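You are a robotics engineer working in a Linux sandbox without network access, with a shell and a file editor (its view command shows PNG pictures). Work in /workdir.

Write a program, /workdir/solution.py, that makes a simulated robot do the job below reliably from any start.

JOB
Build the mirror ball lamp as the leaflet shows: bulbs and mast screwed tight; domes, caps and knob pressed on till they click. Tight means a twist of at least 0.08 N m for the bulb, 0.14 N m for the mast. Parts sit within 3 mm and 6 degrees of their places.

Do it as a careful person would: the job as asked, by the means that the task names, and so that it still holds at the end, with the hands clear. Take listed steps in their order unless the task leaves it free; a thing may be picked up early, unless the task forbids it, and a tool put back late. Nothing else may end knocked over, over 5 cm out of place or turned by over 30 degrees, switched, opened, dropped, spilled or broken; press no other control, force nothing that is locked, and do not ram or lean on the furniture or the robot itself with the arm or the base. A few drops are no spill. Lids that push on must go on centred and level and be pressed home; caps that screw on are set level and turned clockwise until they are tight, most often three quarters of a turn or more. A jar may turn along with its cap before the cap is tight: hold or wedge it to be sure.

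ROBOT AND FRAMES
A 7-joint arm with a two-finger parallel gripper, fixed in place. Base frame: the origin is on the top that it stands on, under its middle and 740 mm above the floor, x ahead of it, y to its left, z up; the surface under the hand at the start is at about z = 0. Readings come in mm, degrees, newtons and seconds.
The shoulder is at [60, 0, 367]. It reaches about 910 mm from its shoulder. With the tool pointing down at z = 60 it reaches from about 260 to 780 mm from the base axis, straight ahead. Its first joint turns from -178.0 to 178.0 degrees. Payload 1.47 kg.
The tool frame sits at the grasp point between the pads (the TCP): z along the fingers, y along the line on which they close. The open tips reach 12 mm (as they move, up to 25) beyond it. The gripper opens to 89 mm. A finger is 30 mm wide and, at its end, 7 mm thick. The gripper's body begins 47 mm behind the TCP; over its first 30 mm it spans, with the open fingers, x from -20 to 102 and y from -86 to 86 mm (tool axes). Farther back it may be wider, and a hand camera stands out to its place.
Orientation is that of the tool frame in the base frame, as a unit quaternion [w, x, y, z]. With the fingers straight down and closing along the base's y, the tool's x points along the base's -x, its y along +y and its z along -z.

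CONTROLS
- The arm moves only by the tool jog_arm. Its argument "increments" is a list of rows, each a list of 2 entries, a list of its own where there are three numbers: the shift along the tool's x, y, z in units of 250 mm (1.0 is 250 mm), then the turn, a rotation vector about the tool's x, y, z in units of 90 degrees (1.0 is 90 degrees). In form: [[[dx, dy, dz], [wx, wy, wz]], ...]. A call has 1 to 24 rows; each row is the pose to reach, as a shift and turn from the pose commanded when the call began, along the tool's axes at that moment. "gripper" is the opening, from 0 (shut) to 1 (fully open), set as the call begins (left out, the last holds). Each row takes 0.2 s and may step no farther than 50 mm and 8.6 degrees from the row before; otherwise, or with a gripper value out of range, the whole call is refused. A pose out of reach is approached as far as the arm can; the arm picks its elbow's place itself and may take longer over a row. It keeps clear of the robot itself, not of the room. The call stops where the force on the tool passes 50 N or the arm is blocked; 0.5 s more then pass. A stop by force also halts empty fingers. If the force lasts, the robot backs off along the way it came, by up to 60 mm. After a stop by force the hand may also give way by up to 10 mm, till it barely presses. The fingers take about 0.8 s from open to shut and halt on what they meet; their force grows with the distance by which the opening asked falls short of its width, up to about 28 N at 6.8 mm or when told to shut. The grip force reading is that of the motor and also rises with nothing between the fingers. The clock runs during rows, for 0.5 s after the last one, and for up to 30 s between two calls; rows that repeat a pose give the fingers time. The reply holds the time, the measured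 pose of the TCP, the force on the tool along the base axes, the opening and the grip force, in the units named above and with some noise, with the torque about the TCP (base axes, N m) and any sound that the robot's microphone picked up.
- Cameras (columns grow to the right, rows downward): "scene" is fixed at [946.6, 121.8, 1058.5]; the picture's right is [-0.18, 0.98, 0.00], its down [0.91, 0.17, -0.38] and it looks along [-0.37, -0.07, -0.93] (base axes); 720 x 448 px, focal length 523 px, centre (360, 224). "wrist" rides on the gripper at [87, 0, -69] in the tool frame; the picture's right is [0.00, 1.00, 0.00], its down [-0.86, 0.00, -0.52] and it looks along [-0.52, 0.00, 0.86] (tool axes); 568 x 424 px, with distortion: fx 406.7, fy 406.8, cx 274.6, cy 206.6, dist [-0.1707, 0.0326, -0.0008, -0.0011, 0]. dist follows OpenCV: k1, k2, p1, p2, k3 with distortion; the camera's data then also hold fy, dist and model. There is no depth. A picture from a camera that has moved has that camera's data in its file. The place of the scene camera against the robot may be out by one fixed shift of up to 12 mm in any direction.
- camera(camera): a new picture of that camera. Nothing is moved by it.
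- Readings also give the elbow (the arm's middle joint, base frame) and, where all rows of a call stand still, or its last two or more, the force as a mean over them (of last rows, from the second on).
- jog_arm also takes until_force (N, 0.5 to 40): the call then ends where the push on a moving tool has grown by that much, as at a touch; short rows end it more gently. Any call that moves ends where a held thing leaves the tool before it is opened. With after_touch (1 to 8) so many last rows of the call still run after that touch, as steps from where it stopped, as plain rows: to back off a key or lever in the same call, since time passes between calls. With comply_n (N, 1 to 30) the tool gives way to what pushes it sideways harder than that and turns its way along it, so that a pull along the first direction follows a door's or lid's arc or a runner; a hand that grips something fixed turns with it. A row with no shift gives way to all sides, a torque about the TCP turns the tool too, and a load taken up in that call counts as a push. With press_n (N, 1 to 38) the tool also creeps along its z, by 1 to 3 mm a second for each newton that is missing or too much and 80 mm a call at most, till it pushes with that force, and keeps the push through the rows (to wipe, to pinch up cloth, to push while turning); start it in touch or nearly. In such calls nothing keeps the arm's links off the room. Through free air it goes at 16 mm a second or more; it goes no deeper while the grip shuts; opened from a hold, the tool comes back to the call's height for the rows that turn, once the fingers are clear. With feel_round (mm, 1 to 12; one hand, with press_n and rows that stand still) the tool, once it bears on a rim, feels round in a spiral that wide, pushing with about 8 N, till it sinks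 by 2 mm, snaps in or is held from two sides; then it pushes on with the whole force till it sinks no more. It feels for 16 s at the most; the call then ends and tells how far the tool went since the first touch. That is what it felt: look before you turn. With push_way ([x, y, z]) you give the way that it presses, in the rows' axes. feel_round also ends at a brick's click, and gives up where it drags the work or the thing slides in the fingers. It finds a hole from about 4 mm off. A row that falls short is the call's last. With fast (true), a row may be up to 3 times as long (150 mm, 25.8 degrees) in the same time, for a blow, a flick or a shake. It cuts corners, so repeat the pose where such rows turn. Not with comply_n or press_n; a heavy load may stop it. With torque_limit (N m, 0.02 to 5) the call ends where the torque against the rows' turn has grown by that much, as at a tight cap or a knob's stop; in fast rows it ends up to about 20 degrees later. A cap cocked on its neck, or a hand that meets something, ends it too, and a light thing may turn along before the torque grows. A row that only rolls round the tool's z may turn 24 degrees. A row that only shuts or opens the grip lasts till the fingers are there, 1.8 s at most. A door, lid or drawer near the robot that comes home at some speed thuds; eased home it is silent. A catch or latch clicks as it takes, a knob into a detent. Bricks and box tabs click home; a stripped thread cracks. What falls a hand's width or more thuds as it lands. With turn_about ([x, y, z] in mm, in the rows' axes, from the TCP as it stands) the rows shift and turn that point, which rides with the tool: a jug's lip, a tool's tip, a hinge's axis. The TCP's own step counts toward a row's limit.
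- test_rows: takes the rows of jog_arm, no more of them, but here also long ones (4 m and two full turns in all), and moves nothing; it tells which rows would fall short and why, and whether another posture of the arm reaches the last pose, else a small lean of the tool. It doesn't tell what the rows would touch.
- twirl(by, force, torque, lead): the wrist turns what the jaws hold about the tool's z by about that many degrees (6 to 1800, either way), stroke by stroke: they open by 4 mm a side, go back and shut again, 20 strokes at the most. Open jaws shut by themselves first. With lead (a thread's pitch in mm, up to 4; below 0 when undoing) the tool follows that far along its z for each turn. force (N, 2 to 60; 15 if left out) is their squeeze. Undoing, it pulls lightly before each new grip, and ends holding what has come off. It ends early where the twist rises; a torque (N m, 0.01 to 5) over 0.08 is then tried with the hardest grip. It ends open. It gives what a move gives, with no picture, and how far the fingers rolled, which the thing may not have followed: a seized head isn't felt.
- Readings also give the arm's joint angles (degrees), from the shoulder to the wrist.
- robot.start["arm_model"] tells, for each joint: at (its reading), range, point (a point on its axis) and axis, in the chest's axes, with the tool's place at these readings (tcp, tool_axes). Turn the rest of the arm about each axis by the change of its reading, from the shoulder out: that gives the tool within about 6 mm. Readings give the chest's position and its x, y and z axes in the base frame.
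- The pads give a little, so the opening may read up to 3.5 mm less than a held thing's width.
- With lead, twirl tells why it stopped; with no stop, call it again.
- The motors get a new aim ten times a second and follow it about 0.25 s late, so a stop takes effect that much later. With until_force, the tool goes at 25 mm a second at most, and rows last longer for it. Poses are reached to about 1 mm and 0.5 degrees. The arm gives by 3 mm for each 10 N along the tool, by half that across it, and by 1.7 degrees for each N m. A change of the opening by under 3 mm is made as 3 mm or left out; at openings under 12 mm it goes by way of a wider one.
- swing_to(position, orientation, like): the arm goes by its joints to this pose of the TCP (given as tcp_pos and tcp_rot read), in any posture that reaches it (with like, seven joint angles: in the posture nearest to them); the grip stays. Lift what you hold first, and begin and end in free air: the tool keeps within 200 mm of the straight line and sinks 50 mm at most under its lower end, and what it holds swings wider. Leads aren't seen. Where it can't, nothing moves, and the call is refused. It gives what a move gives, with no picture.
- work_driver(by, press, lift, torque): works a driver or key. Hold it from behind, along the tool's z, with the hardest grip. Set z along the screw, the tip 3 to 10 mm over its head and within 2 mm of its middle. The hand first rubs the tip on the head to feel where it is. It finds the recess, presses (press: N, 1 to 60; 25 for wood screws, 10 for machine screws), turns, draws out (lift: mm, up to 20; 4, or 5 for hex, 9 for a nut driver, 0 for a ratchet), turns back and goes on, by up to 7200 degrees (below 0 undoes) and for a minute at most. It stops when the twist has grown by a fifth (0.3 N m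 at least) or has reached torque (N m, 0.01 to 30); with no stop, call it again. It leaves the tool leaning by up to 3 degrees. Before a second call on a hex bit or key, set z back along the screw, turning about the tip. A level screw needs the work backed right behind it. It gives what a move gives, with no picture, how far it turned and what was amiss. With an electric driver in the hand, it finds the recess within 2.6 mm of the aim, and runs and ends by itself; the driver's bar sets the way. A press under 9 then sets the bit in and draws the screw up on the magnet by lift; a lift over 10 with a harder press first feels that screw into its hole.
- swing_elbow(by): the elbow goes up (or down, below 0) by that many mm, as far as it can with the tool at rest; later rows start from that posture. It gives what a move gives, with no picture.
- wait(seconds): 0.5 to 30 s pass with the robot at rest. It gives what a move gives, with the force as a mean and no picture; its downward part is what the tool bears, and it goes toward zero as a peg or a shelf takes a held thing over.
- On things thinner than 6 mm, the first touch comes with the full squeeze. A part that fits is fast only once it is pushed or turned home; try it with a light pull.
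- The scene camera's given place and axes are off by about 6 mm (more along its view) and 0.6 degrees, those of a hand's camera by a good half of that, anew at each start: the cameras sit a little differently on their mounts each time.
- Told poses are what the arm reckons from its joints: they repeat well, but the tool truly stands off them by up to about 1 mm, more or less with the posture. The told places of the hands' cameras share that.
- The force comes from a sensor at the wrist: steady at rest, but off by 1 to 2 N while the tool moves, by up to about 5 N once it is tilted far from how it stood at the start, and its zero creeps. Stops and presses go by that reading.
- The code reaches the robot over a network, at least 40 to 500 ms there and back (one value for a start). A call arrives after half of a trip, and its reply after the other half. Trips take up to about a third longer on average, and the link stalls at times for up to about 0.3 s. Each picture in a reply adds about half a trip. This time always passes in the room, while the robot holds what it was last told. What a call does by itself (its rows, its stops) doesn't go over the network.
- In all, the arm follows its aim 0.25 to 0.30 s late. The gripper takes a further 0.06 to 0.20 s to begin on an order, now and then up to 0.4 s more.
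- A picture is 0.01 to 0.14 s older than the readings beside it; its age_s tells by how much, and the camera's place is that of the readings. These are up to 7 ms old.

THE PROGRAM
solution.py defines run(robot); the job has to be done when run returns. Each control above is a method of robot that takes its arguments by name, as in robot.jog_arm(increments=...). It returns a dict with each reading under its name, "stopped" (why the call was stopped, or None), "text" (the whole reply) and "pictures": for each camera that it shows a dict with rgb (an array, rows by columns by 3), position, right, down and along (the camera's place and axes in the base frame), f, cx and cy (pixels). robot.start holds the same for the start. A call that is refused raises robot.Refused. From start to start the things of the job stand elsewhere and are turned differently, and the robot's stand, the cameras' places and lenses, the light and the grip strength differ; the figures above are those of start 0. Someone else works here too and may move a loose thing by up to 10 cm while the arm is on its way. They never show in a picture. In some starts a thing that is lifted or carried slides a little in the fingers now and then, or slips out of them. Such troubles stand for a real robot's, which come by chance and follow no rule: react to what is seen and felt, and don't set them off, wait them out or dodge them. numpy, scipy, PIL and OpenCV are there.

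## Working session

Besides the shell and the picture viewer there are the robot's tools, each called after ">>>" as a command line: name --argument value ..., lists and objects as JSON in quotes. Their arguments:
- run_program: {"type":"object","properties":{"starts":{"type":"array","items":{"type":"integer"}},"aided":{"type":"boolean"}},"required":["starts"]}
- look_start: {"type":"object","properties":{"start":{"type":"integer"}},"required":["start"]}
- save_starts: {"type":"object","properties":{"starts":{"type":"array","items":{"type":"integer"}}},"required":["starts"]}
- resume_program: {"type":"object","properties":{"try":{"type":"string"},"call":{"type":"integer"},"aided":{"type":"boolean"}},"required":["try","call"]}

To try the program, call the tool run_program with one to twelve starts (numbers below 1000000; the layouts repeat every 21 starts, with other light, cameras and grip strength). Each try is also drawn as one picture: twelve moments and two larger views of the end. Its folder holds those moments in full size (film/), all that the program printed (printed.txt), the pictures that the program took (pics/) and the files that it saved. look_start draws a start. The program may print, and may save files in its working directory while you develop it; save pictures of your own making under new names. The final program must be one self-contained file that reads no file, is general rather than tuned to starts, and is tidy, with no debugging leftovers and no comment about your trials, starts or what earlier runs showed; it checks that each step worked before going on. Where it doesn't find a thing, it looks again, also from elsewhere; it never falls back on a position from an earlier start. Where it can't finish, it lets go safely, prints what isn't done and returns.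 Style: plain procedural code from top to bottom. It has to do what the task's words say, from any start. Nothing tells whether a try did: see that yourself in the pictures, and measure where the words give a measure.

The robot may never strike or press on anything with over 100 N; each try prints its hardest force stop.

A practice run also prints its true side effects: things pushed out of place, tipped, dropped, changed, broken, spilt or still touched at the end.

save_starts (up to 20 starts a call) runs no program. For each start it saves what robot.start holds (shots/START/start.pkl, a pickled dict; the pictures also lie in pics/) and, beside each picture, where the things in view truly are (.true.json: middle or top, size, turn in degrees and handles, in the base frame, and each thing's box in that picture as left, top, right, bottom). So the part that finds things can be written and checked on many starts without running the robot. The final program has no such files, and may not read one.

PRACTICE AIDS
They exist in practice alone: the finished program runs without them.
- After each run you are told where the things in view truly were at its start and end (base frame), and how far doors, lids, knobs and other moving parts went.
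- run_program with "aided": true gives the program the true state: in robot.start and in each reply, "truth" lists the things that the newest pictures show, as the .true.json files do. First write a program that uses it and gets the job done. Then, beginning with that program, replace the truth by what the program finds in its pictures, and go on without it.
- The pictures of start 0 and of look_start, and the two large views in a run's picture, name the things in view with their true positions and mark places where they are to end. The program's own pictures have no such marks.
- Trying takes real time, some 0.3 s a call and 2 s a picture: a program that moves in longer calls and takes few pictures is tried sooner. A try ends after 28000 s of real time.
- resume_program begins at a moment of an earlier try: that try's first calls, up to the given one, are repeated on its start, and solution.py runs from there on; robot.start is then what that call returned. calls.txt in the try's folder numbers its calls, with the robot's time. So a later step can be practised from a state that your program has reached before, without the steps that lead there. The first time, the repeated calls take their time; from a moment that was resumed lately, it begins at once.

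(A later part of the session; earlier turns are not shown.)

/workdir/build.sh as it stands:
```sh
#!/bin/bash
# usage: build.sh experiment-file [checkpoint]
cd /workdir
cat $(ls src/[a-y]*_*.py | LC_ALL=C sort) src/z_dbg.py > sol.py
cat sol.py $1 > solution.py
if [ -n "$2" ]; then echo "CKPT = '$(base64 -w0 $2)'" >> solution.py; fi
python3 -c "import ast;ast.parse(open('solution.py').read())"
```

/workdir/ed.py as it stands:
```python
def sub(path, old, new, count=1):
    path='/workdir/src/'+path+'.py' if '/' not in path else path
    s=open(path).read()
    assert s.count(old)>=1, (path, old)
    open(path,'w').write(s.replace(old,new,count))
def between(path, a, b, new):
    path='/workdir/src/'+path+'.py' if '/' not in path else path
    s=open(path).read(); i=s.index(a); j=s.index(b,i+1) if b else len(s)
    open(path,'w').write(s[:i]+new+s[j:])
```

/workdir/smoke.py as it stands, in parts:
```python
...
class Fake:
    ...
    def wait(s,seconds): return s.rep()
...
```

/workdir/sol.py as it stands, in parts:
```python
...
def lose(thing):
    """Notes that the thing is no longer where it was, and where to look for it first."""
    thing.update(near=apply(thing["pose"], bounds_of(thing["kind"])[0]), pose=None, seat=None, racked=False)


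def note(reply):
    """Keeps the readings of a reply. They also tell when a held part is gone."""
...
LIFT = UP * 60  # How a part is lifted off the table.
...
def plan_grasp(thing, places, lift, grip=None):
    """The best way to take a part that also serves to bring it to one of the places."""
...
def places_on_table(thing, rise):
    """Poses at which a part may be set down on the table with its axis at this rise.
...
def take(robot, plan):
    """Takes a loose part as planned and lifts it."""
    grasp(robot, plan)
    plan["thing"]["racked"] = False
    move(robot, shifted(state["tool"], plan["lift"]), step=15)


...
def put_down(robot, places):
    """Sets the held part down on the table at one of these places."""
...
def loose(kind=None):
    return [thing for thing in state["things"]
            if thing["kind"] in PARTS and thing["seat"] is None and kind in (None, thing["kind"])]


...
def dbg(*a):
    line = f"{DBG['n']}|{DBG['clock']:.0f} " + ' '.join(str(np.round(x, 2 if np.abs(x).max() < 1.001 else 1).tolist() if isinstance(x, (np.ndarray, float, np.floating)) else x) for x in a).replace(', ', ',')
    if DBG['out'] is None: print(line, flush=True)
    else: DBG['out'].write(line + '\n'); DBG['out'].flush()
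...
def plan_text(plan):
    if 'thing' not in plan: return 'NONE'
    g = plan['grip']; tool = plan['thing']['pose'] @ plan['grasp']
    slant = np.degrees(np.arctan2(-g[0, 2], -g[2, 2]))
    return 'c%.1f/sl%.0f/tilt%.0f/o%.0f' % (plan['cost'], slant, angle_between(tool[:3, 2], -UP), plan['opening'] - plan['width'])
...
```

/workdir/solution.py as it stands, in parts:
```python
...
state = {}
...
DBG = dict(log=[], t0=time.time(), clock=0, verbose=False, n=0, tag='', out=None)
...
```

```bash
cd /workdir; cat src/i_handling.py src/ib_raking.py
```

```text
# ---------------------------------------------------------------- taking, holding and setting down

def mask_before(view, point, skip):
    """The mask of the hand and of the things that stand between the camera and this point."""
    eye = view["pose"][:3, 3]
    nearer = [thing for thing in obstacles(skip)
              if np.linalg.norm(apply(thing["pose"], bounds_of(thing["kind"])[0]) - eye) < np.linalg.norm(point - eye)]
    return view["hidden"] | silhouettes(view, nearer)


def refit_rack(view, fuse):
    """Fits the rack anew to this picture. Tells whether it is seen about where it was, with the fuse in it."""
    rack = state["rack"]["pose"]
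    hidden = mask_before(view, rack[:3, 3], [state["rack"], fuse])
    rack = fit_pose([view], "rack", rack, [3, 3, 0.7, 0.1, 0.1, 1], pose(rack[:3, 3]), 7, [hidden])
    dbg('rack', (rack - state["rack"]["pose"])[:3, 3], np.array(likeness(view, "rack", rack, hidden)))  # DBG
    if likeness(view, "rack", rack, hidden)[0] < 0.4:
        return False
    state["rack"]["pose"] = rack
    place_fuse()
    fitted = fit_pose([view], "fuse", fuse["pose"], [0.7, 0.7, 0.7, 2, 2, 0.01], None, 4, [hidden])
    dbg('fuse', (fitted - fuse["pose"])[:3, 3], np.array(likeness(view, "fuse", fitted, hidden)))  # DBG
    fuse["racked"] = likeness(view, "fuse", fitted, hidden)[0] > 0.15
    return fuse["racked"]


def refit(view, thing, either_way=False):
    """Fits a part that lies loose anew to this picture. Tells whether it is seen about where it was."""
    kind = thing["kind"]
    hidden = mask_before(view, middle_of(kind, thing["pose"]), [thing])
    frame, score = fit_resting([view], [hidden], kind, thing["pose"], either_way)
    dbg('refit', kind, middle_of(kind, frame) - middle_of(kind, thing["pose"]), 'turn', angle_between(frame[:3, 2], thing["pose"][:3, 2]), 'score', score, 'of', thing["match"], 'err', dbg_error(kind, frame))  # DBG
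    if score < (0.77 - 0.12 * thing["doubts"]) * PARTS[kind].get("faint", thing["match"]):
        thing["doubts"] = min(thing["doubts"] + 1, 3)
        return False
    thing["pose"] = frame
    return True


def tell_ends(robot, thing):
    """Looks straight down on a part that lies on its side, which shows best which end is which."""
    DBG['tag'] = 'ends ' + thing['kind']  # DBG
    if not refit(look_at(robot, middle_of(thing["kind"], thing["pose"]), 230, (0, 12, 25)), thing, True):
        lose(thing)
        raise Trouble(f"the {thing['kind']} is not where it was")
    thing["ends_known"] = True


def refit_held(view):
    """Measures how the held part sits between the fingers. Gives how far its foot is from where it was thought."""
    kind, before = state["held"]["kind"], view["tool"] @ state["in_hand"]
    pivot = pose(grip_point(kind, before), view["tool"][:3, :3])
    wide = radius_of(kind) > state["width"] / 2 + 4
    hidden = cover(view, place_balls(view["tool"][None], hand_balls(state["width"]))[0]) & wide
    down = -UP @ view["tool"][:3, :3] * [1, 0, 1]
    frame = fit_pose([view], kind, before, [2, 0.5, 2, 0.5, 0.7, 0.5], pivot, 8, [hidden])
    fits = [(likeness(view, kind, frame, hidden)[0] + 0.12, frame)]
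    for slide, swung in ((0, 0), (5, 0), (10, 0), (2, -10), (2, 10), (2, -25), (2, 25)):
        guess = nudged(pivot, np.r_[slide * down, 0, swung, 0])
        frame = fit_pose([view], kind, guess @ inverse(pivot) @ before, [3, 0.5, 3, 0.7, 4, 0.7], guess, 12, [hidden])
        fits.append((likeness(view, kind, frame, hidden)[0] - abs(swung) / 400, frame))
    edges, frame = max(fits, key=lambda fit: fit[0])
    sight, moved = unit(pivot[:3, 3] - view["pose"][:3, 3]), grip_point(kind, frame) - pivot[:3, 3]
    frame = shifted(frame, -sight * (moved @ sight) * ramp(np.linalg.norm(np.cross(moved, sight)), 4, 1.5))
    dbg('held', kind, 'foot', (frame - before)[:3, 3], 'turn', angle_between(frame[:3, 2], before[:3, 2]), np.array([f[0] for f in fits]), 'err', dbg_error(kind, frame))  # DBG
    if edges < 0.4:
        raise Trouble(f"the {kind} does not sit between the fingers as it should")
    state["in_hand"] = inverse(view["tool"]) @ frame
    return np.linalg.norm((frame - before)[:3, 3])


def seated_match(view, kind, seat):
    """How well the picture shows such a part at this seat on the lamp."""
    frame = state["lamp"]["pose"] @ seat
    hidden = mask_before(view, middle_of(kind, frame), [state["lamp"], seated(kind, seat[:2, 3])])
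    fitted = fit_pose([view], kind, frame, [0.7, 0.7, 0.7, 1, 1, 0.01], None, 4, [hidden])
    edges, colour, share = likeness(view, kind, fitted, hidden)
    dbg('seated', kind, (fitted - frame)[:3, 3], np.array([edges, colour, share]), 'err', dbg_error(kind, frame))  # DBG
    return edges * ramp(colour, 0, 0.3) * ramp(share, 0.15, 0.35) * (np.linalg.norm((fitted - frame)[:3, 3]) < 3)


def seen_seated(robot, kind, seat):
    """Whether such a part is at this seat on the lamp, seen from here or else from two other sides."""
    DBG['tag'] = 'after ' + kind  # DBG
    views = [take_view(robot)]
    while True:
        if refit_lamp(views[-1]) is False:
            find_lamp(robot)
        if seated_match(views[-1], kind, seat) > (0.35 if kind == "fuse" else 0.45):
            return True
        if len(views) == 3:
            return False
        views.append(look_at(robot, middle_of(kind, state["lamp"]["pose"] @ seat), 220, (20, 35), views))


def check_seated(robot, thing):
    if not seen_seated(robot, thing["kind"], thing["seat"]):
        lose(thing)
        raise Trouble(f"the {thing['kind']} is not seen in its place")


def draw_back(robot):
    jog(robot, shifted(state["tool"], -BACK * state["tool"][:3, 2]), step=15)


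def reach_in(robot, target):
    """Brings the open fingers round a part, gently."""
    settle(robot, shifted(target, -30 * target[:3, 2]), 0.5)
    if jog(robot, target, step=5, until_force=6)["stopped"] and np.linalg.norm((state["tool"] - target)[:3, 3]) > 2:
        raise Trouble("the fingers met something on their way to the part")


def approach(robot, thing, behind):
    """Takes the hand to this posture behind a part, and makes sure that the part is still there."""
    travel(robot, behind)
    before, tool = thing["pose"], state["tool"]
    DBG['tag'] = 'pre ' + thing['kind']  # DBG
    if thing["seat"] is not None:
        check_seated(robot, thing)
    elif not (refit_rack if thing["racked"] else refit)(take_view(robot), thing):
        find_rack(robot) if thing["racked"] else lose(thing)
        raise Trouble(f"the {thing['kind']} is not where it was")
    if np.linalg.norm(grip_point(thing["kind"], thing["pose"]) - grip_point(thing["kind"], before)) > 7:
        raise Trouble(f"the {thing['kind']} lies otherwise than it seemed")
    if np.abs(state["tool"] - tool).max() > 1:
        travel(robot, behind)


def grasp(robot, plan):
    """Shuts the fingers on a part as planned. Gives the force and torque that were read just before."""
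    thing, kind = plan["thing"], plan["thing"]["kind"]
    set_opening(robot, plan["opening"])
    approach(robot, thing, plan["behind"])
    target = thing["pose"] @ plan["grasp"]
    try:
        reach_in(robot, target)
        unloaded = rest(robot)
        set_opening(robot, 0)
        dbg('grip', kind, state["width"], 'expected', plan["width"], 'F', state["force"])  # DBG
        if abs(state["width"] - plan["width"]) > 3.6:
            set_opening(robot, plan["opening"])
            raise Trouble(f"the fingers did not close on the {kind}")
    except Trouble:
        draw_back(robot)
        state["shunned"].append(plan["behind"])
        if thing["seat"] is None and not thing["racked"]:
            lose(thing)
        raise
    state.update(held=thing, in_hand=inverse(state["tool"]) @ target @ inverse(plan["grip"]))
    state["in_hand"][1, 3] = inverse(plan["grip"])[1, 3]
    return unloaded


def take(robot, plan):
    """Takes a loose part as planned and lifts it."""
    grasp(robot, plan)
    plan["thing"]["racked"] = False
    move(robot, shifted(state["tool"], plan["lift"]), step=15)


def aim(place):
    """The tool's pose that stands the held part at this place, with the least turn from how the tool is now."""
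    part = state["tool"] @ state["in_hand"]
    return pose(place[:3, 3], swing_onto(part[:3, 2], place[:3, 2]) @ part[:3, :3]) @ inverse(state["in_hand"])


def rate_carry(places, lift):
    return rate_places(state["held"], inverse(state["in_hand"]), state["width"], shifted(places, UP * 2), lift)


def carry(robot, places, lift):
    """Carries the held part to this lift above the easiest of these places, and gives that place."""
    joints, costs = rate_carry(places, lift)
    costs += np.abs(joints[:, 1] - state["joints"]).max(axis=1) / 400
    dbg('carry', costs.min())  # DBG
    if not np.isfinite(costs.min()):
        raise Trouble(f"there is no way to set the {state['held']['kind']} down")
    travel(robot, joints[costs.argmin(), 1])
    return places[costs.argmin()]


def let_go(robot):
    """Opens the fingers and draws back."""
    state["held"] = None
    set_opening(robot, max(state["width"] + 11, 16))
    draw_back(robot)


def put_down(robot, places):
    """Sets the held part down on the table at one of these places."""
    place = carry(robot, places, LIFT)
    DBG['tag'] = 'put ' + state['held']['kind']  # DBG
    try:
        refit_held(take_view(robot))
    except Trouble as trouble:
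        print(trouble)
    unloaded = rest(robot)[0]
    thing = state["held"]
    if jog(robot, aim(shifted(place, UP * 25)), step=5, until_force=6)["stopped"]:
        ease(robot, unloaded, 1)
    for _ in range(3):
        height = thing["pose"][2, 3]
        jog(robot, aim(shifted(place, -UP * 8)), step=2, until_force=5)
        ease(robot, unloaded, 1)
        if not place[2, 3] + 5 < thing["pose"][2, 3] < height - 1:
            break
    dbg('put', thing['kind'], (thing["pose"] - place)[:3, 3], state["force"] - unloaded)  # DBG
    let_go(robot)
    thing["pose"] = shifted(place, (thing["pose"] - place)[:3, 3] * [1, 1, 0])


def put_aside(robot):
    """Frees the hand: the part goes to a free spot on the table, standing or lying as suits the grip.

    If neither does, it is let go from fingers that point straight down, as low over the table as can be.
    """
    thing = state["held"]
    rises = resting_rises(thing["kind"], True)[:1 if thing["kind"] in ("bulb", "mast") else 2]
    places = np.vstack([places_on_table(thing, rise) for rise in rises])
    if not np.isfinite(rate_carry(places, LIFT)[1].min()):
        height = loaded_hand()[:, 2:].sum(axis=1).max() + 1
        places = spun([pose(spot + UP * height, turn([0, 1, 0], 180)) for spot in free_spots(thing)]) @ state["in_hand"]
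    put_down(robot, places)


# ---------------------------------------------------------------- making parts easier to take

EASY = 12.0  # A part whose best grasp costs more than this is first moved to a better place.
# How far from the base's axis the fingers get round a part with ease, and where they no longer do at all.
WITHIN_REACH, OUT_OF_REACH = 850.0, 925.0


def loose(kind=None):
    return [thing for thing in state["things"]
            if thing["kind"] in PARTS and thing["seat"] is None and kind in (None, thing["kind"])]


def distance_out(thing):
    return np.linalg.norm(middle_of(thing["kind"], thing["pose"])[:2])


def cheapest(plans):
    """The first plan that is plainly good, or else the best of them all."""
    best = NO_PLAN
    for plan in plans:
        best = min(best, plan, key=lambda candidate: candidate["cost"])
        if best["cost"] < 8:
            break
    return best


def righted_places(thing):
    """Places at which a part stands; for one that is upside down, places close above which it is let go on its side."""
    return places_on_table(thing, 90) if thing["pose"][2, 2] > -0.7 else shifted(places_on_table(thing, 0), UP * 5)


def rearrange(robot, things, limit, easy=EASY):
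    """Moves one of these parts to a free spot, turning it toward upright if it can. Tells whether there was a way."""
    plan = cheapest(plan_grasp(thing, righted_places(thing), LIFT, grip) for thing in things
                    if "mouth" in PARTS[thing["kind"]] for grip in grip_zones(thing))
    if plan["cost"] > easy:
        plan = min(plan, cheapest(plan_pinch(thing) for thing in things), key=lambda candidate: candidate["cost"])
    dbg('rearrange', plan_text(plan), 'places' in plan or DBG.get('pinch'))  # DBG
    if plan["cost"] >= limit:
        return False
    take(robot, plan)
    put_down(robot, plan["places"]) if "places" in plan else put_aside(robot)
    return True


def take_rake(robot, mast):
    """Takes the mast by its nut, with its rod pointing ahead of the fingers."""
    grips, slants, costs = grips_of("mast", MAST_NUT)
    ahead = np.isin(np.abs(slants), (130, 140, 150))
    for _ in range(3):
        if mast["pose"] is None:
            find_part(robot, mast)
        plans = rate_grasps(mast, grips[ahead], grip_width("mast", MAST_NUT))
        totals = costs[ahead] + [plan["cost"] for plan in plans]
        dbg('rake', plan_text(plans[totals.argmin()]), totals.min())  # DBG
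        if np.isfinite(totals.min()):
            return take(robot, plans[totals.argmin()])
        plan = plan_pinch(mast)
        if plan is NO_PLAN:
            break
        take(robot, plan)
        places = places_on_table(mast, resting_rises("mast", False)[0])
        put_down(robot, places[angle_between(places[:, :3, 2], places[:, :3, 3]) < 100])
    raise Trouble("there is no way to take the mast as a rake")


def sweeps(thing):
    """Poses of the mast with its rod low behind a part, and for each the way in which it sweeps the part nearer."""
    middle = middle_of(thing["kind"], thing["pose"]) * [1, 1, 0]
    body = place_balls(thing["pose"][None], part_balls(thing["kind"]))[0]
    places, ways = [], []
    for side, yaw, dip in itertools.product((-1, 1), range(12, 80, 6), (10, 18, 26)):
        along = turn(UP, side * yaw) @ unit(middle)
        way, axis = side * np.cross(UP, along), unit(along - UP * np.tan(np.radians(dip)))
        tip = middle + along * (24 - dip / 3) + UP * 5 - way * (((middle - body[:, :3]) @ way + body[:, 3]).max() + 12)
        places.append(pose(tip - axis * length_of("mast"), axes_from(axis)))
        ways.append(way)
    return spun(places, 10), np.repeat(ways, 36, axis=0)


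def plan_sweep(thing):
    """The best stroke of the held mast: its first pose, its shift, where the part ends, and the posture above it."""
    places, ways = sweeps(thing)
    tools, middle = places @ inverse(state["in_hand"]), middle_of(thing["kind"], thing["pose"])
    joints, costs = rate(tools, state["width"], state["width"], obstacles(), LIFT)
    usable = np.flatnonzero(np.isfinite(costs))
    if not len(usable):
        raise Trouble(f"the {thing['kind']} lies too far off")
    tools, ways, lengths = tools[usable], ways[usable], np.zeros(len(usable))
    for length in range(20, 200, 20):
        moved = np.concatenate([place_balls(shifted(tools, ways * length), loaded_hand()),
                                place_balls(shifted(np.tile(thing["pose"], (len(ways), 1, 1)), ways * length),
                                            part_balls(thing["kind"]))], axis=1)
        before = np.linalg.norm((middle + ways * (length - 40))[:, :2], axis=1)
        lengths[(lengths == length - 20) & (before > WITHIN_REACH - 30) & over_table(middle + ways * length, 10)
                & (clearance(moved, obstacles([thing]), table=False) > 4)] = length
    ends = middle + ways * (lengths[:, None] - 12)
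    totals = costs[usable] + np.maximum(np.linalg.norm(ends[:, :2], axis=1), WITHIN_REACH - 30) / 4 + lengths / 40
    best = totals.argmin()
    dbg('sweep', len(usable), 'cost', costs[usable][best], 'yaw', angle_between(ways[best], middle * [1, 1, 0]) - 90, 'length', lengths[best], 'from', distance_out(thing), 'to', np.linalg.norm(ends[best, :2]), 'tilt', angle_between(tools[best, :3, 2], -UP), 'roll', tools[best, 2, 1], joints[usable[best], 0])  # DBG
    return places[usable[best]], ways[best] * lengths[best], ends[best], joints[usable[best], 1]


def rake_in(robot, thing):
    """Sweeps a part that lies out of reach nearer with the rod of the mast."""
    take_rake(robot, loose("mast")[0])
    for _ in range(4):
        place, shift, end, above = plan_sweep(thing)
        travel(robot, above)
        DBG['tag'] = 'rake'  # DBG
        refit_held(take_view(robot))
        target = aim(place)
        try:
            move(robot, shifted(target, UP * 35), step=10)
            move(robot, target, step=5, until_force=8)
            move(robot, shifted(target, shift), step=8, until_force=8)
        finally:
            lose(thing)
            thing["near"] = end
            jog(robot, shifted(state["tool"], LIFT - unit(shift) * 8), step=10)
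        find_part(robot, thing)
        if distance_out(thing) < WITHIN_REACH:
            break
    put_aside(robot)


def clear_round(robot, thing):
    """Moves one of the loose parts that crowd this one out of the way. Tells whether there was a way."""
    body = place_balls(thing["pose"][None], part_balls(thing["kind"]))
    return rearrange(robot, [other for other in loose() if other["pose"] is not None and other is not thing
                             and not other["racked"] and clearance(body, [other], table=False)[0] < 45], np.inf)
```

```bash
cd /workdir; cat src/j_building.py
```

```text
# ---------------------------------------------------------------- setting parts on the lamp

SCREWED = ("bulb", "mast")
MAST_TWIST = 0.26  # N m, well over what counts as tight.


def fetch(robot, kind, spot):
    """Takes a part of this kind in a grip that serves to set it on the lamp."""
    for moves in range(5):
        if all(thing["pose"] is None for thing in loose(kind)):
            find_part(robot, loose(kind)[0])
        things = [thing for thing in loose(kind) if thing["pose"] is not None]
        reachable = [thing for thing in things if distance_out(thing) < OUT_OF_REACH]
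        for thing in reachable:
            if not thing["ends_known"]:
                tell_ends(robot, thing)
        plan = cheapest(plan_grasp(thing, *places_on_lamp(kind, spot)) for thing in reachable if not toppled_ball(thing))
        dbg('=====', kind, plan_text(plan), distance_out(things[0]))  # DBG
        easy = EASY + 6 * moves
        if plan["cost"] < easy or not rearrange(robot, reachable, plan["cost"] - 2, easy):
            if plan is not NO_PLAN:
                return take(robot, plan)
            if distance_out(things[0]) > WITHIN_REACH and kind != "mast" and loose("mast"):
                rake_in(robot, things[0])
            elif not clear_round(robot, things[0]):
                break
    lose(things[0])
    raise Trouble(f"there is no way to take the {kind}")


def foot_height():
    return apply(inverse(state["lamp"]["pose"]), state["held"]["pose"][:3, 3])[2]


def press(robot, force, **options):
    """Pushes straight down with this force."""
    way = (-UP @ state["tool"][:3, :3]).tolist()
    return note(robot.jog_arm(increments=[[[0, 0, 0], [0, 0, 0]]] * 8, press_n=force, push_way=way, **options))


def holds_fast(robot, unloaded):
    """Tries the held part with a light pull. Tells whether the lamp holds it."""
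    ease(robot, unloaded, 1)
    height = foot_height()
    for _ in range(10):
        if foot_height() > height + 3 or (state["force"] - unloaded)[2] < -3:
            break
        jog(robot, shifted(state["tool"], UP * 0.8), hold=1)
    fast = (state["force"] - unloaded)[2] < -3
    dbg('pull', foot_height() - height, state["force"] - unloaded, 'fast', fast)  # DBG
    ease(robot, unloaded)
    return fast


def lower(robot, unloaded):
    """Lowers the held part onto its place, feeling for the way where it meets a rim. Tells whether it went on.

    A bulb is in its socket as soon as it is low enough, unless it was dragged aside and so tilted in the fingers.
    """
    bulb, start = state["held"]["kind"] == "bulb", state["tool"]
    meets, low, end = PARTS[state["held"]["kind"]]["way"]
    bottom, enough, felt = low - 6 * (low < end + 10), low + min(meets - low, 12) / 2, False
    for _ in range(8):
        height = foot_height()
        stopped = jog(robot, shifted(state["tool"], UP * (bottom - height)), step=2 if meets < low + 30 else 4,
                      until_force=6)["stopped"]
        ease(robot, unloaded, 2 * bool(stopped))
        dbg('down', foot(), state["force"] - unloaded)  # DBG
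        if not stopped or foot_height() < (enough if bulb else low + 2):
            break
        if foot_height() > height - 1:
            if felt:
                break
            if foot_height() < low + 7 and holds_fast(robot, unloaded):
                return True
            felt = press(robot, 8, feel_round=4)
            ease(robot, unloaded, 2)
            dbg('felt', foot(), state["force"] - unloaded)  # DBG
    return foot_height() < enough and not (bulb and np.linalg.norm((state["tool"] - start)[:2, 3]) > 3)


def click(robot, unloaded):
    """Presses the held part on, harder and harder, till a light pull shows that it is fast."""
    for force in (15, 24, 33):
        press(robot, force)
        dbg('press', force, foot(), state["force"] - unloaded)  # DBG
        if holds_fast(robot, unloaded):
            return True
    return False


def leave_on_lamp(robot, spot, height):
    """Lets the held part go, and notes it as sitting at this height."""
    thing = state["held"]
    let_go(robot)
    thing["seat"] = pose([*spot, height])
    set_lamp(state["lamp"]["pose"])


def hover(robot, spot):
    """Brings the held part close over its place, with the lamp and the part's seat in the fingers freshly measured."""
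    kind, looked = state["held"]["kind"], False
    for _ in range(5):
        carry(robot, *places_on_lamp(kind, spot))
        DBG['tag'] = 'hover ' + kind  # DBG
        view = take_view(robot)
        seen = refit_lamp(view)
        if seen is False or seen is None and not looked:
            find_lamp(robot)
            looked = True
        elif refit_held(view) < 6:
            return settle(robot, aim(state["lamp"]["pose"] @ pose([*spot, PARTS[kind]["way"][0] + 7])))
    raise Trouble(f"the {kind} can't be brought over its place")


def set_on(robot, spot):
    """Carries the held part to the lamp, sets it on its place and lets it go."""
    kind = state["held"]["kind"]
    meets, low, end = PARTS[kind]["way"]
    for _ in range(3):
        hover(robot, spot)
        unloaded = rest(robot)[0]
        if lower(robot, unloaded) and (not PARTS[kind].get("clicks") or click(robot, unloaded)):
            break
        lifted = shifted(state["tool"], UP * (meets + 30 - foot_height()))
        if jog(robot, lifted, step=2 if meets < low + 30 else 4, until_force=6)["stopped"] and holds_fast(robot, unloaded):
            break
    else:
        raise Trouble(f"the {kind} does not go on")
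    leave_on_lamp(robot, spot, low if kind in SCREWED else end)


def press_again(robot, thing):
    """Takes a part that sits on its place and presses it till it is fast."""
    plan = plan_grasp(thing, spun(thing["pose"]), LIFT)
    if plan is NO_PLAN:
        raise Trouble(f"there is no way to press the {thing['kind']} on")
    fast = click(robot, grasp(robot, plan)[0])
    leave_on_lamp(robot, thing["seat"][:2, 3], thing["seat"][2, 3])
    if not fast:
        raise Trouble(f"the {thing['kind']} does not click")


def twirl_from_above(robot, thing, height, **options):
    """Takes a loosely set part from above, with the finger tips at this height of it, and screws it in."""
    width = 2 * radius_of(thing["kind"], height + 3)
    grasps = spun(pose([0, 0, height + tip_depth(width)], turn([0, 1, 0], 180)))
    joints, costs = rate(thing["pose"] @ grasps, width, width + 14, obstacles([thing]), UP * 40)
    if not np.isfinite(costs.min()):
        raise Trouble(f"there is no way to turn the {thing['kind']}")
    best = (costs + np.abs(joints[:, 2] - state["joints"]).max(axis=1) / 400).argmin()
    set_opening(robot, width + 14)
    approach(robot, thing, joints[best, 2])
    try:
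        reach_in(robot, thing["pose"] @ grasps[best])
        top = state["tool"][2, 3]  # DBG
        reply = note(robot.twirl(**options))
        dbg('twirled', top - state["tool"][2, 3])  # DBG
    finally:
        draw_back(robot)
    thing["seat"][2, 3] = PARTS[thing["kind"]]["way"][2]
    set_lamp(state["lamp"]["pose"])
    return reply


def screw_bulb(robot, bulb):
    reply = twirl_from_above(robot, bulb, 28.5, by=1800, force=15, torque=0.2, lead=3)
    if "torque asked for" not in str(reply["stopped"]):
        raise Trouble("the bulb did not become tight")


def tighten_nut(robot, mast):
    """One stroke on the mast's nut, in small steps that feel the twist. Tells whether it became tight."""
    plan = plan_grasp(mast, spun(mast["pose"]), LIFT, MAST_NUT)
    dbg('nut', plan_text(plan))  # DBG
    if plan is NO_PLAN:
        raise Trouble("there is no way to take the mast's nut")
    force, torque = grasp(robot, plan)
    twist, axis = 0.0, mast["pose"][:3, 3]
    for _ in range(14):
        ahead = pose(axis, turn(UP, -8)) @ pose(-axis) @ state["tool"]
        if twist > MAST_TWIST or clearance(place_balls(ahead[None], hand_balls(plan["width"] + 11)), obstacles())[0] < 2:
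            break
        row = [[0, 0, 0], (-UP @ state["tool"][:3, :3] * 3 / 90).tolist()]
        note(robot.jog_arm(increments=[row] * 3, turn_about=apply(inverse(state["tool"]), axis).tolist()))
        twist = (state["torque"] - torque + np.cross((state["tool"][:3, 3] - axis) / 1000, state["force"] - force))[2]
        dbg('twist', twist, state["force"] - force)  # DBG
    leave_on_lamp(robot, STUD, mast["seat"][2, 3])
    return twist > MAST_TWIST


def screw_mast(robot, mast):
    """Runs the mast down by its rod, then tightens it by its nut."""
    twirl_from_above(robot, mast, 135, by=1440, force=15, lead=1)
    if not any(tighten_nut(robot, mast) for _ in range(3)):
        raise Trouble("the mast did not become tight")


def recover(robot, thing, spot):
    """Looks for a part that was lost: first on its place, if it was lost near there."""
    kind = thing["kind"]
    if np.linalg.norm((thing["near"] - apply(state["lamp"]["pose"], [*spot, 0]))[:2]) < 40 and not seated(kind, spot):
        for height in PARTS[kind]["way"][2:0:-1][:1 + (kind in SCREWED)]:
            if seen_seated(robot, kind, pose([*spot, height])):
                thing["seat"] = pose([*spot, height])
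                return set_lamp(state["lamp"]["pose"])
    find_part(robot, thing)


def do_step(robot, kind, spot):
    """One step of the leaflet. After a trouble it frees the hand, looks again and goes on from where things are."""
    state["shunned"] = []
    dbg_checkpoint(f'before {state.get("done", 0)} {kind}')  # DBG
    for _ in range(20):
        try:
            if thing := state["held"]:
                put_aside(robot)
                lose(thing)
            for thing in loose(kind):
                if thing["pose"] is None and thing["near"] is not None:
                    recover(robot, thing, spot)
            if not seated(kind, spot):
                fetch(robot, kind, spot)
                set_on(robot, spot)
            elif PARTS[kind].get("clicks"):
                press_again(robot, seated(kind, spot))
            if kind in SCREWED:
                (screw_bulb if kind == "bulb" else screw_mast)(robot, seated(kind, spot))
            check_seated(robot, seated(kind, spot))
            return True
        except (Trouble, robot.Refused) as trouble:
            print(f"{kind}: {trouble}")
            dbg('TROUBLE', trouble)  # DBG
            dbg_checkpoint('trouble')  # DBG
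    return False


def stand_clear(robot):
    """Sets down what is still in the hand, straight below if there is no other way, and takes the hand away."""
    try:
        if state["held"]:
            put_aside(robot)
    except (Trouble, robot.Refused) as trouble:
        print(trouble)
    try:
        if state["held"]:
            jog(robot, shifted(state["tool"], -UP * state["tool"][2, 3]), step=5, until_force=5)
            let_go(robot)
        if state["lamp"]["pose"] is not None:
            look_at(robot, apply(state["lamp"]["pose"], UP * 100), 400)
    except (Trouble, robot.Refused) as trouble:
        print(trouble)


def run(robot):
    robot = Counting(robot)  # DBG
    begin(robot) if not dbg_restore(robot) else note(robot.start)  # DBG:    begin(robot)
    done = state.get("done", 0)  # DBG:    done = 0
    try:
        explore(robot) if 'CKPT' not in globals() else None  # DBG:        explore(robot)
        while done < len(STEPS) and do_step(robot, *STEPS[done]):
            done += 1
            state["done"] = done  # DBG
    except (Trouble, robot.Refused) as trouble:
        print(trouble)
    dbg_checkpoint('end')  # DBG
    stand_clear(robot)
    print("Not done: " + ", ".join(kind for kind, _ in STEPS[done:]) if STEPS[done:] else "The lamp is built.")
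```

```bash
cd /workdir; cat exp.py; cat rep.py; grep -n "checkpoint" runs/030_start115/dbg.txt | tail -12; sed -n '725,740p' runs/030_start115/calls.txt | cut -c1-200
```

```text
def run(robot):
    robot = Counting(robot); dbg_restore(robot)
    r = robot.wait(seconds=1.5)
    print(r.get('clock'), r.get('tcp_pos'), r.get('ft_force'), r.get('joint angles'), r.get('heard'), r['stopped'])
    note(r)
    swing(robot, state['joints'] - [0, 15, 0, 0, 0, 0, 0])
    for j in (0, 3, 6):
        for d in (2, 5, 10, 20, 40):
            if j == 3 and d > 20: continue
            q = state['joints'].copy()
            t = DBG['clock']
            swing(robot, q - d * np.eye(7)[j] * (-1 if j == 6 else 1))
            t1 = DBG['clock']
            swing(robot, q)
            print(j, d, round(t1 - t, 1), round(DBG['clock'] - t1, 1))
"""rep.py RUN: short report of each start's dbg.txt"""
import sys,glob,re
for d in sorted(glob.glob(f'/workdir/runs/{sys.argv[1]}_start*')):
    try: L=open(d+'/dbg.txt').read().splitlines()
    except OSError: print(d,'no dbg'); continue
    print('##',d.split('/')[-1],L[-1][:40])
    for l in L:
        if re.search(r'TROUBLE| sweep |thud|crack|refused [012]|force passed|blocked|leant|leans',l): print('  ',l[:150])
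    a=[re.findall(r'assign (.*) \[(.*)\]',l)[0] for l in L if ' assign ' in l][:12]
    print('   det',' '.join(k[:4]+':'+(v.split(',')[3 if k in('bulb','reflector') and v.count(',')>2 else 0]) for k,v in a), 'felt',sum(' felt ' in l for l in L))
    p=open(d+'/printed.txt').read().strip().splitlines()
    print('   printed:',[x[:70] for x in p if not any(x.split(': ')[-1] in l for l in L if 'TROUBLE' in l)][-6:])
368:755|1595 checkpoint trouble
375:771|1629 checkpoint trouble
382:786|1657 checkpoint trouble
388:794|1676 checkpoint trouble
394:798|1681 checkpoint trouble
400:805|1707 checkpoint trouble
407:818|1740 checkpoint trouble
414:831|1769 checkpoint trouble
420:835|1775 checkpoint trouble
427:849|1802 checkpoint trouble
433:857|1818 checkpoint trouble
434:857|1818 checkpoint end
725 1533.0 s jog_arm
726 1533.8 s jog_arm
727 1535.7 s jog_arm
728 1536.7 s wait
729 1538.0 s jog_arm
730 1539.4 s jog_arm
731 1541.0 s swing_to
732 1542.2 s swing_to
733 1544.4 s swing_to
734 1544.5 s camera
735 1547.2 s swing_to
736 1547.2 s camera
737 1552.8 s jog_arm
738 1557.4 s swing_to
739 1557.5 s camera
740 1559.5 s swing_to
```

```bash
cd /workdir; tail -40 runs/030_start115/dbg.txt | cut -c1-220; ls runs/031_start115 runs/032_start115 runs/033_start115 | head -60; df -h /workdir | tail -1
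```

```text
802|1692 assign ball [0.61]
802|1692 ===== ball NONE 671.4
802|1692 rearrange c12.8/sl100/tilt24/o14 (10,0,14,np.float64(20.0),0.0)
805|1707 refit ball [0.17,0.24,-0.01] turn 1.2 score 0.23 of 0.61 err -
805|1707 TROUBLE the ball is not where it was
805|1707 checkpoint trouble
809|1713 assign ball [0.58]
809|1713 ===== ball NONE 671.2
809|1713 rearrange c11.3/sl100/tilt18/o14 (20,5,14,np.float64(20.0),0.0)
812|1729 refit ball [0.22,0.07,-0.03] turn 2.4 score 0.27 of 0.58 err -
816|1736 grip ball 0.0 expected 20.0 F [-0.9,-0.1,1.0]
818|1740 TROUBLE the fingers did not close on the ball
818|1740 checkpoint trouble
822|1746 assign ball [0.6]
822|1746 ===== ball NONE 671.6
822|1746 rearrange c11.6/sl-100/tilt18/o14 (20,5,14,np.float64(20.0),0.0)
825|1759 refit ball [-0.2,1.0,0.0] turn 0.13 score 0.39 of 0.6 err -
829|1766 grip ball 0.0 expected 20.0 F [-1.2,-0.1,0.7]
831|1769 TROUBLE the fingers did not close on the ball
831|1769 checkpoint trouble
835|1775 assign ball [0.59]
835|1775 ===== ball NONE 658.2
835|1775 rearrange NONE (20,5,14,np.float64(20.0),0.0)
835|1775 rearrange NONE (20,5,14,np.float64(20.0),0.0)
835|1775 TROUBLE there is no way to take the ball
835|1775 checkpoint trouble
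839|1785 assign ball [0.52]
839|1785 ===== ball c17.5/sl-90/tilt25/o18 664.6
839|1785 rearrange c4.1/sl-100/tilt15/o14 (0,0,14,np.float64(20.0),0.0)
842|1790 refit ball [-1.5,0.1,-0.0] turn 0.08 score 0.36 of 0.52 err -
847|1799 grip ball 0.0 expected 20.0 F [-1.1,0.2,0.6]
849|1802 TROUBLE the fingers did not close on the ball
849|1802 checkpoint trouble
853|1808 assign ball [0.58]
853|1808 ===== ball NONE 658.2
853|1808 rearrange c21.6/sl90/tilt32/o5 (30,5,5,np.float64(20.0),2.8267252666646328)
857|1818 refit ball [-0.74,-0.03,0.01] turn 3.7 score 0.21 of 0.58 err -
857|1818 TROUBLE the ball is not where it was
857|1818 checkpoint trouble
857|1818 checkpoint end
runs/031_start115:
calls.txt
dbg.txt
film
film.png
pics
printed.txt
solution.py
views.pkl

runs/032_start115:
calls.txt
film
film.png
pics
printed.txt
solution.py

runs/033_start115:
calls.txt
dbg.txt
film
film.png
printed.txt
solution.py
/dev/vda        252G  5.7G   76G   8% /
```

```bash
cd /workdir; for s in 121 103; do grep -n "checkpoint before 17\|checkpoint before 18" runs/030_start$s/dbg.txt; done; n=$(grep "checkpoint before 17" runs/030_start121/dbg.txt | cut -d'|' -f1); sed -n "$((n-3)),$((n+2))p" runs/030_start121/calls.txt; grep -c refused runs/030_start121/dbg.txt
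```

```text
329:656|1410 checkpoint before 17 ball
340:675|1442 checkpoint before 18 top cap
300:616|1311 checkpoint before 17 ball
311:640|1347 checkpoint before 18 top cap
653 1409.7 s camera
654 1412.1 s jog_arm
655 1413.6 s swing_to
656 1415.5 s swing_to
657 1415.6 s camera
658 1418.5 s jog_arm
3
```

```bash
cd /workdir; cat > exp.py <<'EOF'
real_run = run
def run(robot):
    global Counting, dbg_restore
    robot = Counting(robot); dbg_restore(robot); note(robot.start)
    ball = loose('ball')[0]
    places = places_on_table(ball, -10)
    plan = plan_grasp(ball, places, LIFT)
    dbg('exp', plan_text(plan))
    take(robot, plan)
    put_down(robot, plan['places'])
    lose(ball)
    start = note(robot.wait(seconds=3))
    robot.start = start
    Counting = lambda r: r
    dbg_restore = lambda r: True
    real_run(robot)
EOF
./build.sh exp.py runs/030_start121/ckpt_656.pkl
```

```text
(no output)
```

>>> resume_program --try "030_start121" --call 653 --aided true

```text
start 121: the program ran to its end; ended at 1603 s after 108 calls; force stops 0; side effects: none; picture: runs/035_start121/film.png
truly, at the start (base frame, mm): lamp base middle [451.0, 225.0, 33.0], turned -49.0 degrees; reflector middle [401.0, -6.0, 8.0], turned 134.0 degrees; reflector middle [385.0, -120.0, 8.0], turned 74.0 degrees; fuse middle [673.0, 203.0, 21.0], turned 42.0 degrees; collar middle [477.0, 441.0, 7.0], turned 133.0 degrees; mirror ball middle [772.0, 321.0, 45.0], turned -22.0 degrees; bulb middle [541.0, 32.0, 13.0], turned -42.0 degrees; red dome middle [238.0, 155.0, 25.0], turned 32.0 degrees; bulb middle [326.0, -87.0, 13.0], turned -110.0 degrees; yellow dome middle [532.0, 586.0, 25.0], turned -64.0 degrees; bulb middle [458.0, -51.0, 13.0], turned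 -59.0 degrees; bulb middle [641.0, 357.0, 13.0], turned -176.0 degrees; fuse cap middle [548.0, 330.0, 14.0], turned 57.0 degrees; speed knob middle [632.0, 571.0, 10.0], turned 159.0 degrees; mast middle [543.0, 452.0, 10.0], turned -50.0 degrees; tip cap middle [654.0, 478.0, 9.0], turned 11.0 degrees
truly, at the end (base frame, mm): lamp base middle [450.0, 224.0, 33.0], turned -49.0 degrees; mirror ball middle [450.0, 224.0, 150.0], turned 145.0 degrees; red dome middle [363.0, 241.0, 78.0], turned -81.0 degrees; yellow dome middle [454.0, 135.0, 79.0], turned -46.0 degrees; green dome middle [537.0, 207.0, 78.0], turned 0.0 degrees; blue dome middle [446.0, 313.0, 78.0], turned 64.0 degrees; fuse cap middle [502.0, 268.0, 62.0], turned 38.0 degrees; speed knob middle [398.0, 180.0, 54.0], turned -116.0 degrees; tip cap middle [450.0, 224.0, 205.0], turned -56.0 degrees; bulb rack middle [586.0, 125.0, 9.0], turned 42.0 degrees
ball: the ball is not where it was
The lamp is built.
```

```bash
cd /workdir; cut -c1-200 runs/035_start121/dbg.txt
```

```text
656|1412    . z 244.2 F [0.0,0.3,-0.2] T [-0.03,0.0,-0.01] w 40.7 {'taken': ''}
656|1412 exp c6.5/sl60/tilt60/o18
660|1421 refit ball [0.25,-0.41,0.01] turn 0.17 score 0.64 of 0.68 err [0.1,-2.1,-0.0] tilt 0/0
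664|1429 grip ball 19.8 expected 20.0 F [0.8,0.6,2.2]
665|1431 carry 2.3
668|1436 held ball foot [1.1,-0.8,0.5] turn 1.8 [0.52,0.53,0.49,0.29,0.45,0.37,0.3,0.22] err [0.3,-1.7,-2.1] tilt 99/102
671|1445 put ball [-0.3,-0.6,-7.8] [0.1,-0.6,2.4]
674|1452 checkpoint before 17 ball
678|1457 assign ball [0.62,0.24]
678|1457 ===== ball NONE 412.1
678|1457 rearrange c9.2/sl70/tilt50/o11 True
681|1466 refit ball [-0.2,1.0,0.1] turn 2.8 score 0.39 of 0.62 err [0.3,-1.2,-1.8] tilt 119/122
686|1475 grip ball 74.9 expected 78.0 F [0.0,-0.1,0.1]
687|1476 carry 4.0
688|1476 swing refused 3 [-20.0,41.7,2.4,102.9,9.3,87.0,8.7] [-52.2,47.9,17.2,109.0,26.5,84.9,-156.5] it found no way there; nothing moved
691|1482 held ball foot [-0.02,0.36,0.27] turn 0.35 [0.46,0.32,0.32,0.3,0.28,0.3,0.18,0.31] err [-1.2,2.4,4.0] tilt 3/0
694|1489    . z 39.8 F [-0.4,-0.2,0.6] T [-0.03,-0.02,-0.04] w 74.9 {'stopped': 'row 17: touch'}
694|1489 put ball [0.4,-0.4,-1.8] [-0.1,-0.1,1.3]
696|1492 ===== ball c2.5/sl10/tilt10/o18 404.9
700|1499 refit ball [0.72,-0.83,-0.01] turn 0.02 score 0.32 of 0.62 err [-3.1,5.2,0.0] tilt 0/0
700|1499 TROUBLE the ball is not where it was
700|1499 checkpoint trouble
704|1504 assign ball [0.6,0.09]
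704|1504 ===== ball c2.4/sl10/tilt10/o18 402.5
707|1512 refit ball [-0.88,-0.29,-0.01] turn 0.16 score 0.53 of 0.6 err [0.2,-0.8,-0.0] tilt 0/0
711|1520 grip ball 20.1 expected 20.0 F [0.7,0.2,2.6]
712|1522 carry 1.6
715|1524 lamp [-0.68,-0.21,0.05] edges 0.9 share 0.15 1
715|1524 held ball foot [0.35,-0.91,0.53] turn 0.2 [0.7,0.6,0.6,0.61,0.39,0.31,0.27,0.19] err [0.7,-0.6,-1.2] tilt 0/0
722|1538    . z 207.5 F [0.7,0.8,0.3] T [0.04,0.0,-0.01] w 20.1 {'stopped': 'row 5: touch'}
722|1538 down [0.7,0.5,104.9] [0.7,0.7,1.2]
725|1541 lamp [0.82,0.6,0.07] edges 0.93 share 0.17 1
725|1541 seated ball [-1.8,1.3,-0.1] [0.71,0.71,1.0] err [0.8,-1.6,-1.3] tilt 0/0
725|1541 checkpoint before 18 top cap
725|1541 ===== top cap c4.6/sl-20/tilt20/o18 810.4
729|1550 refit top cap [3.1,0.5,-0.0] turn 0.0 score 0.92 of 0.75 err [-2.2,-2.3,0.2] tilt 0/0
734|1560 grip top cap 16.0 expected 16.0 F [-0.3,-0.3,3.0]
735|1561 carry 1.7
737|1564 lamp [-0.05,0.2,0.47] edges 0.95 share 0.06 1
737|1564 held top cap foot [0.41,-0.44,0.6] turn 2.0 [0.79,0.83,0.42,0.42,0.82,0.56,0.66,0.59] err [-0.9,1.2,0.0] tilt 0/2
743|1572    . z 238.5 F [0.0,0.0,0.9] T [-0.01,0.02,-0.01] w 16.0 {'stopped': 'row 8: touch'}
743|1572 down [-0.3,-0.3,206.0] [-0.2,-0.2,1.1]
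744|1573    . z 238.5 F [0.0,0.0,0.9] T [-0.02,0.04,-0.02] w 16.0 {'stopped': 'row 4: touch'}
744|1573 down [-0.3,0.0,206.0] [-0.2,-0.2,1.1]
745|1581    . z 226.2 F [0.9,1.0,0.4] T [0.11,0.01,0.03] w 16.0 {'stopped': 'row 8: it sank and bears again,or is held from two sides','the tool went since the first touch': [1.5,-2.9,-12.1],'heard': 
745|1581 felt [3.0,-0.2,193.7] [0.7,0.8,0.6]
747|1583 down [3.0,-0.1,193.6] [0.3,0.0,0.6]
748|1585 press 15 [3.1,0.3,193.5] [-6.7,-5.3,16.8]
757|1595 pull 0.09 [4.1,3.6,-3.6] fast True
762|1600 lamp [-0.12,-0.28,0.33] edges 0.97 share 0.06 1
762|1600 seated top cap [-0.52,-0.37,-0.02] [0.83,1.0,1.0] err -
762|1600 checkpoint end
```

View /workdir/runs/035_start121/film.png

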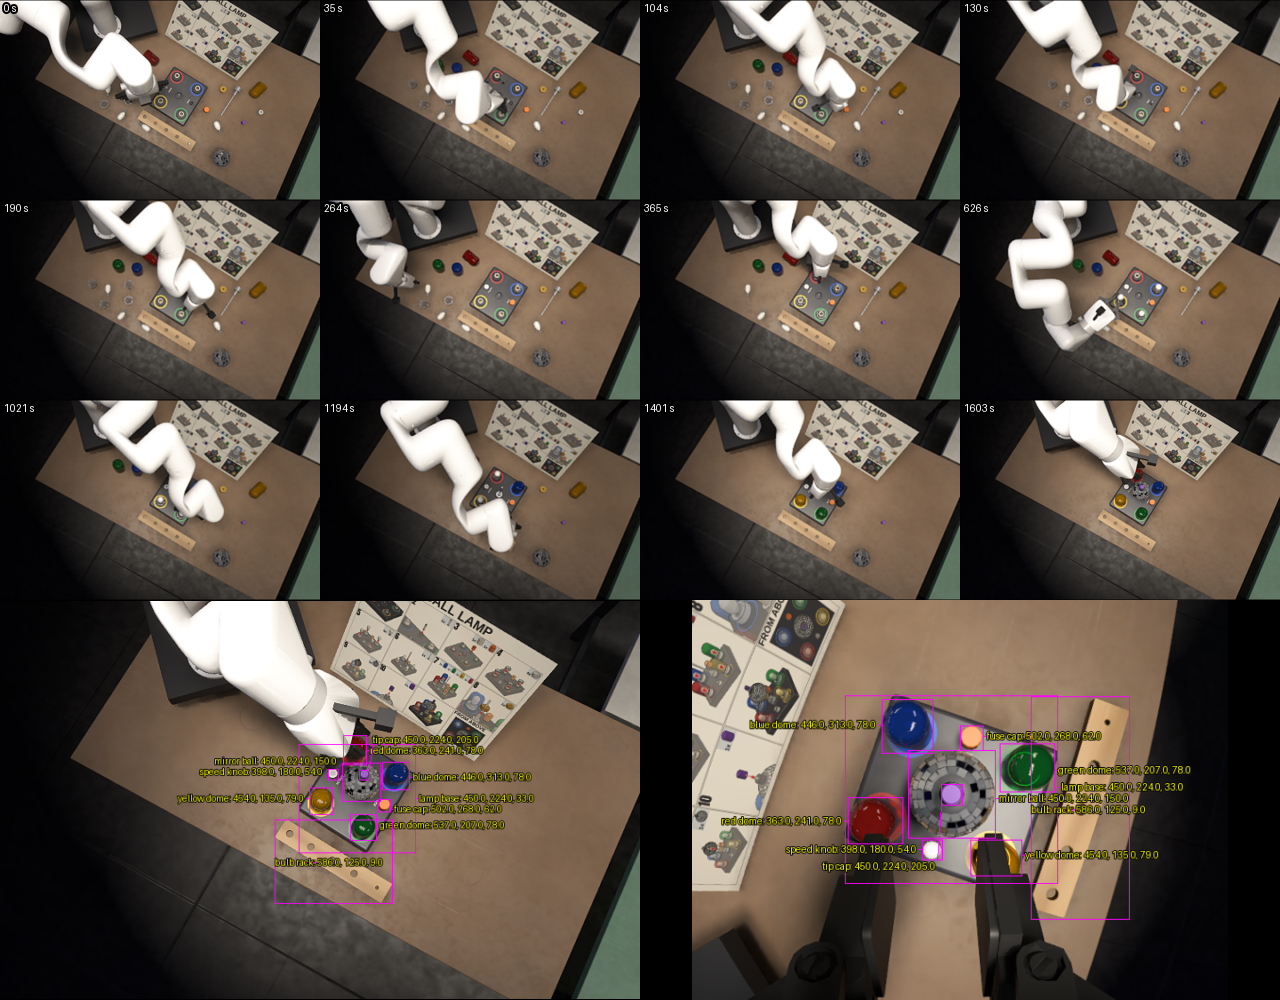

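```bash
cd /workdir; python3 - <<'EOF'
from ed import *
sub('i_handling', 'if abs(state["width"] - plan["width"]) > 3.6:', 'if abs(state["width"] - plan["width"]) > max(3.6, 0.07 * plan["width"]):')
EOF
cat > final.py <<'EOF'
"""final.py [out]: the stripped program"""
import glob, re, sys, ast
text = ''.join(open(f).read() for f in sorted(glob.glob('/workdir/src/[a-y]*_*.py')))
out = []
for line in text.splitlines():
    if '# DBG:' in line: out.append(line.split('# DBG:')[1])
    elif '# DBG' not in line: out.append(line)
text = '\n'.join(out).rstrip() + '\n'
assert not re.search('dbg', text, re.I)
tree = ast.parse(text)
names = [n.id for n in ast.walk(tree) if isinstance(n, ast.Name) and isinstance(n.ctx, ast.Load)]
defined = [n.name for n in tree.body if isinstance(n, (ast.FunctionDef, ast.ClassDef))]
for n in tree.body:
    if isinstance(n, ast.Assign): defined += [m.id for t in n.targets for m in ast.walk(t) if isinstance(m, ast.Name)]
    if isinstance(n, (ast.Import, ast.ImportFrom)): defined += [a.asname or a.name for a in n.names]
print('unused:', [d for d in defined if d not in names])
for f in [n for n in tree.body if isinstance(n, ast.FunctionDef)]:
    st = {n.id for n in ast.walk(f) if isinstance(n, ast.Name) and isinstance(n.ctx, ast.Store)} | {a.arg for a in f.args.args}
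    ld = {n.id for n in ast.walk(f) if isinstance(n, ast.Name) and isinstance(n.ctx, ast.Load)}
    if st - ld - {'_'}: print('unused local', f.name, st - ld - {'_'})
print('long:', [(i + 1, len(l)) for i, l in enumerate(text.splitlines()) if len(l) > 120], 'lines', text.count('\n'))
open(sys.argv[1] if len(sys.argv) > 1 else '/workdir/solution.py', 'w').write(text)
EOF
python3 final.py tmp/final_try.py; ./build.sh empty.py
```

```text
unused: ['run']
long: [(311, 121), (337, 129), (455, 130), (470, 122), (561, 128), (600, 121), (644, 122), (755, 122), (788, 121), (836, 121), (950, 133), (957, 124), (969, 121), (1048, 121), (1400, 129), (1444, 129), (1605, 126), (1682, 129), (2043, 121), (2146, 123), (2199, 121)] lines 2278
```

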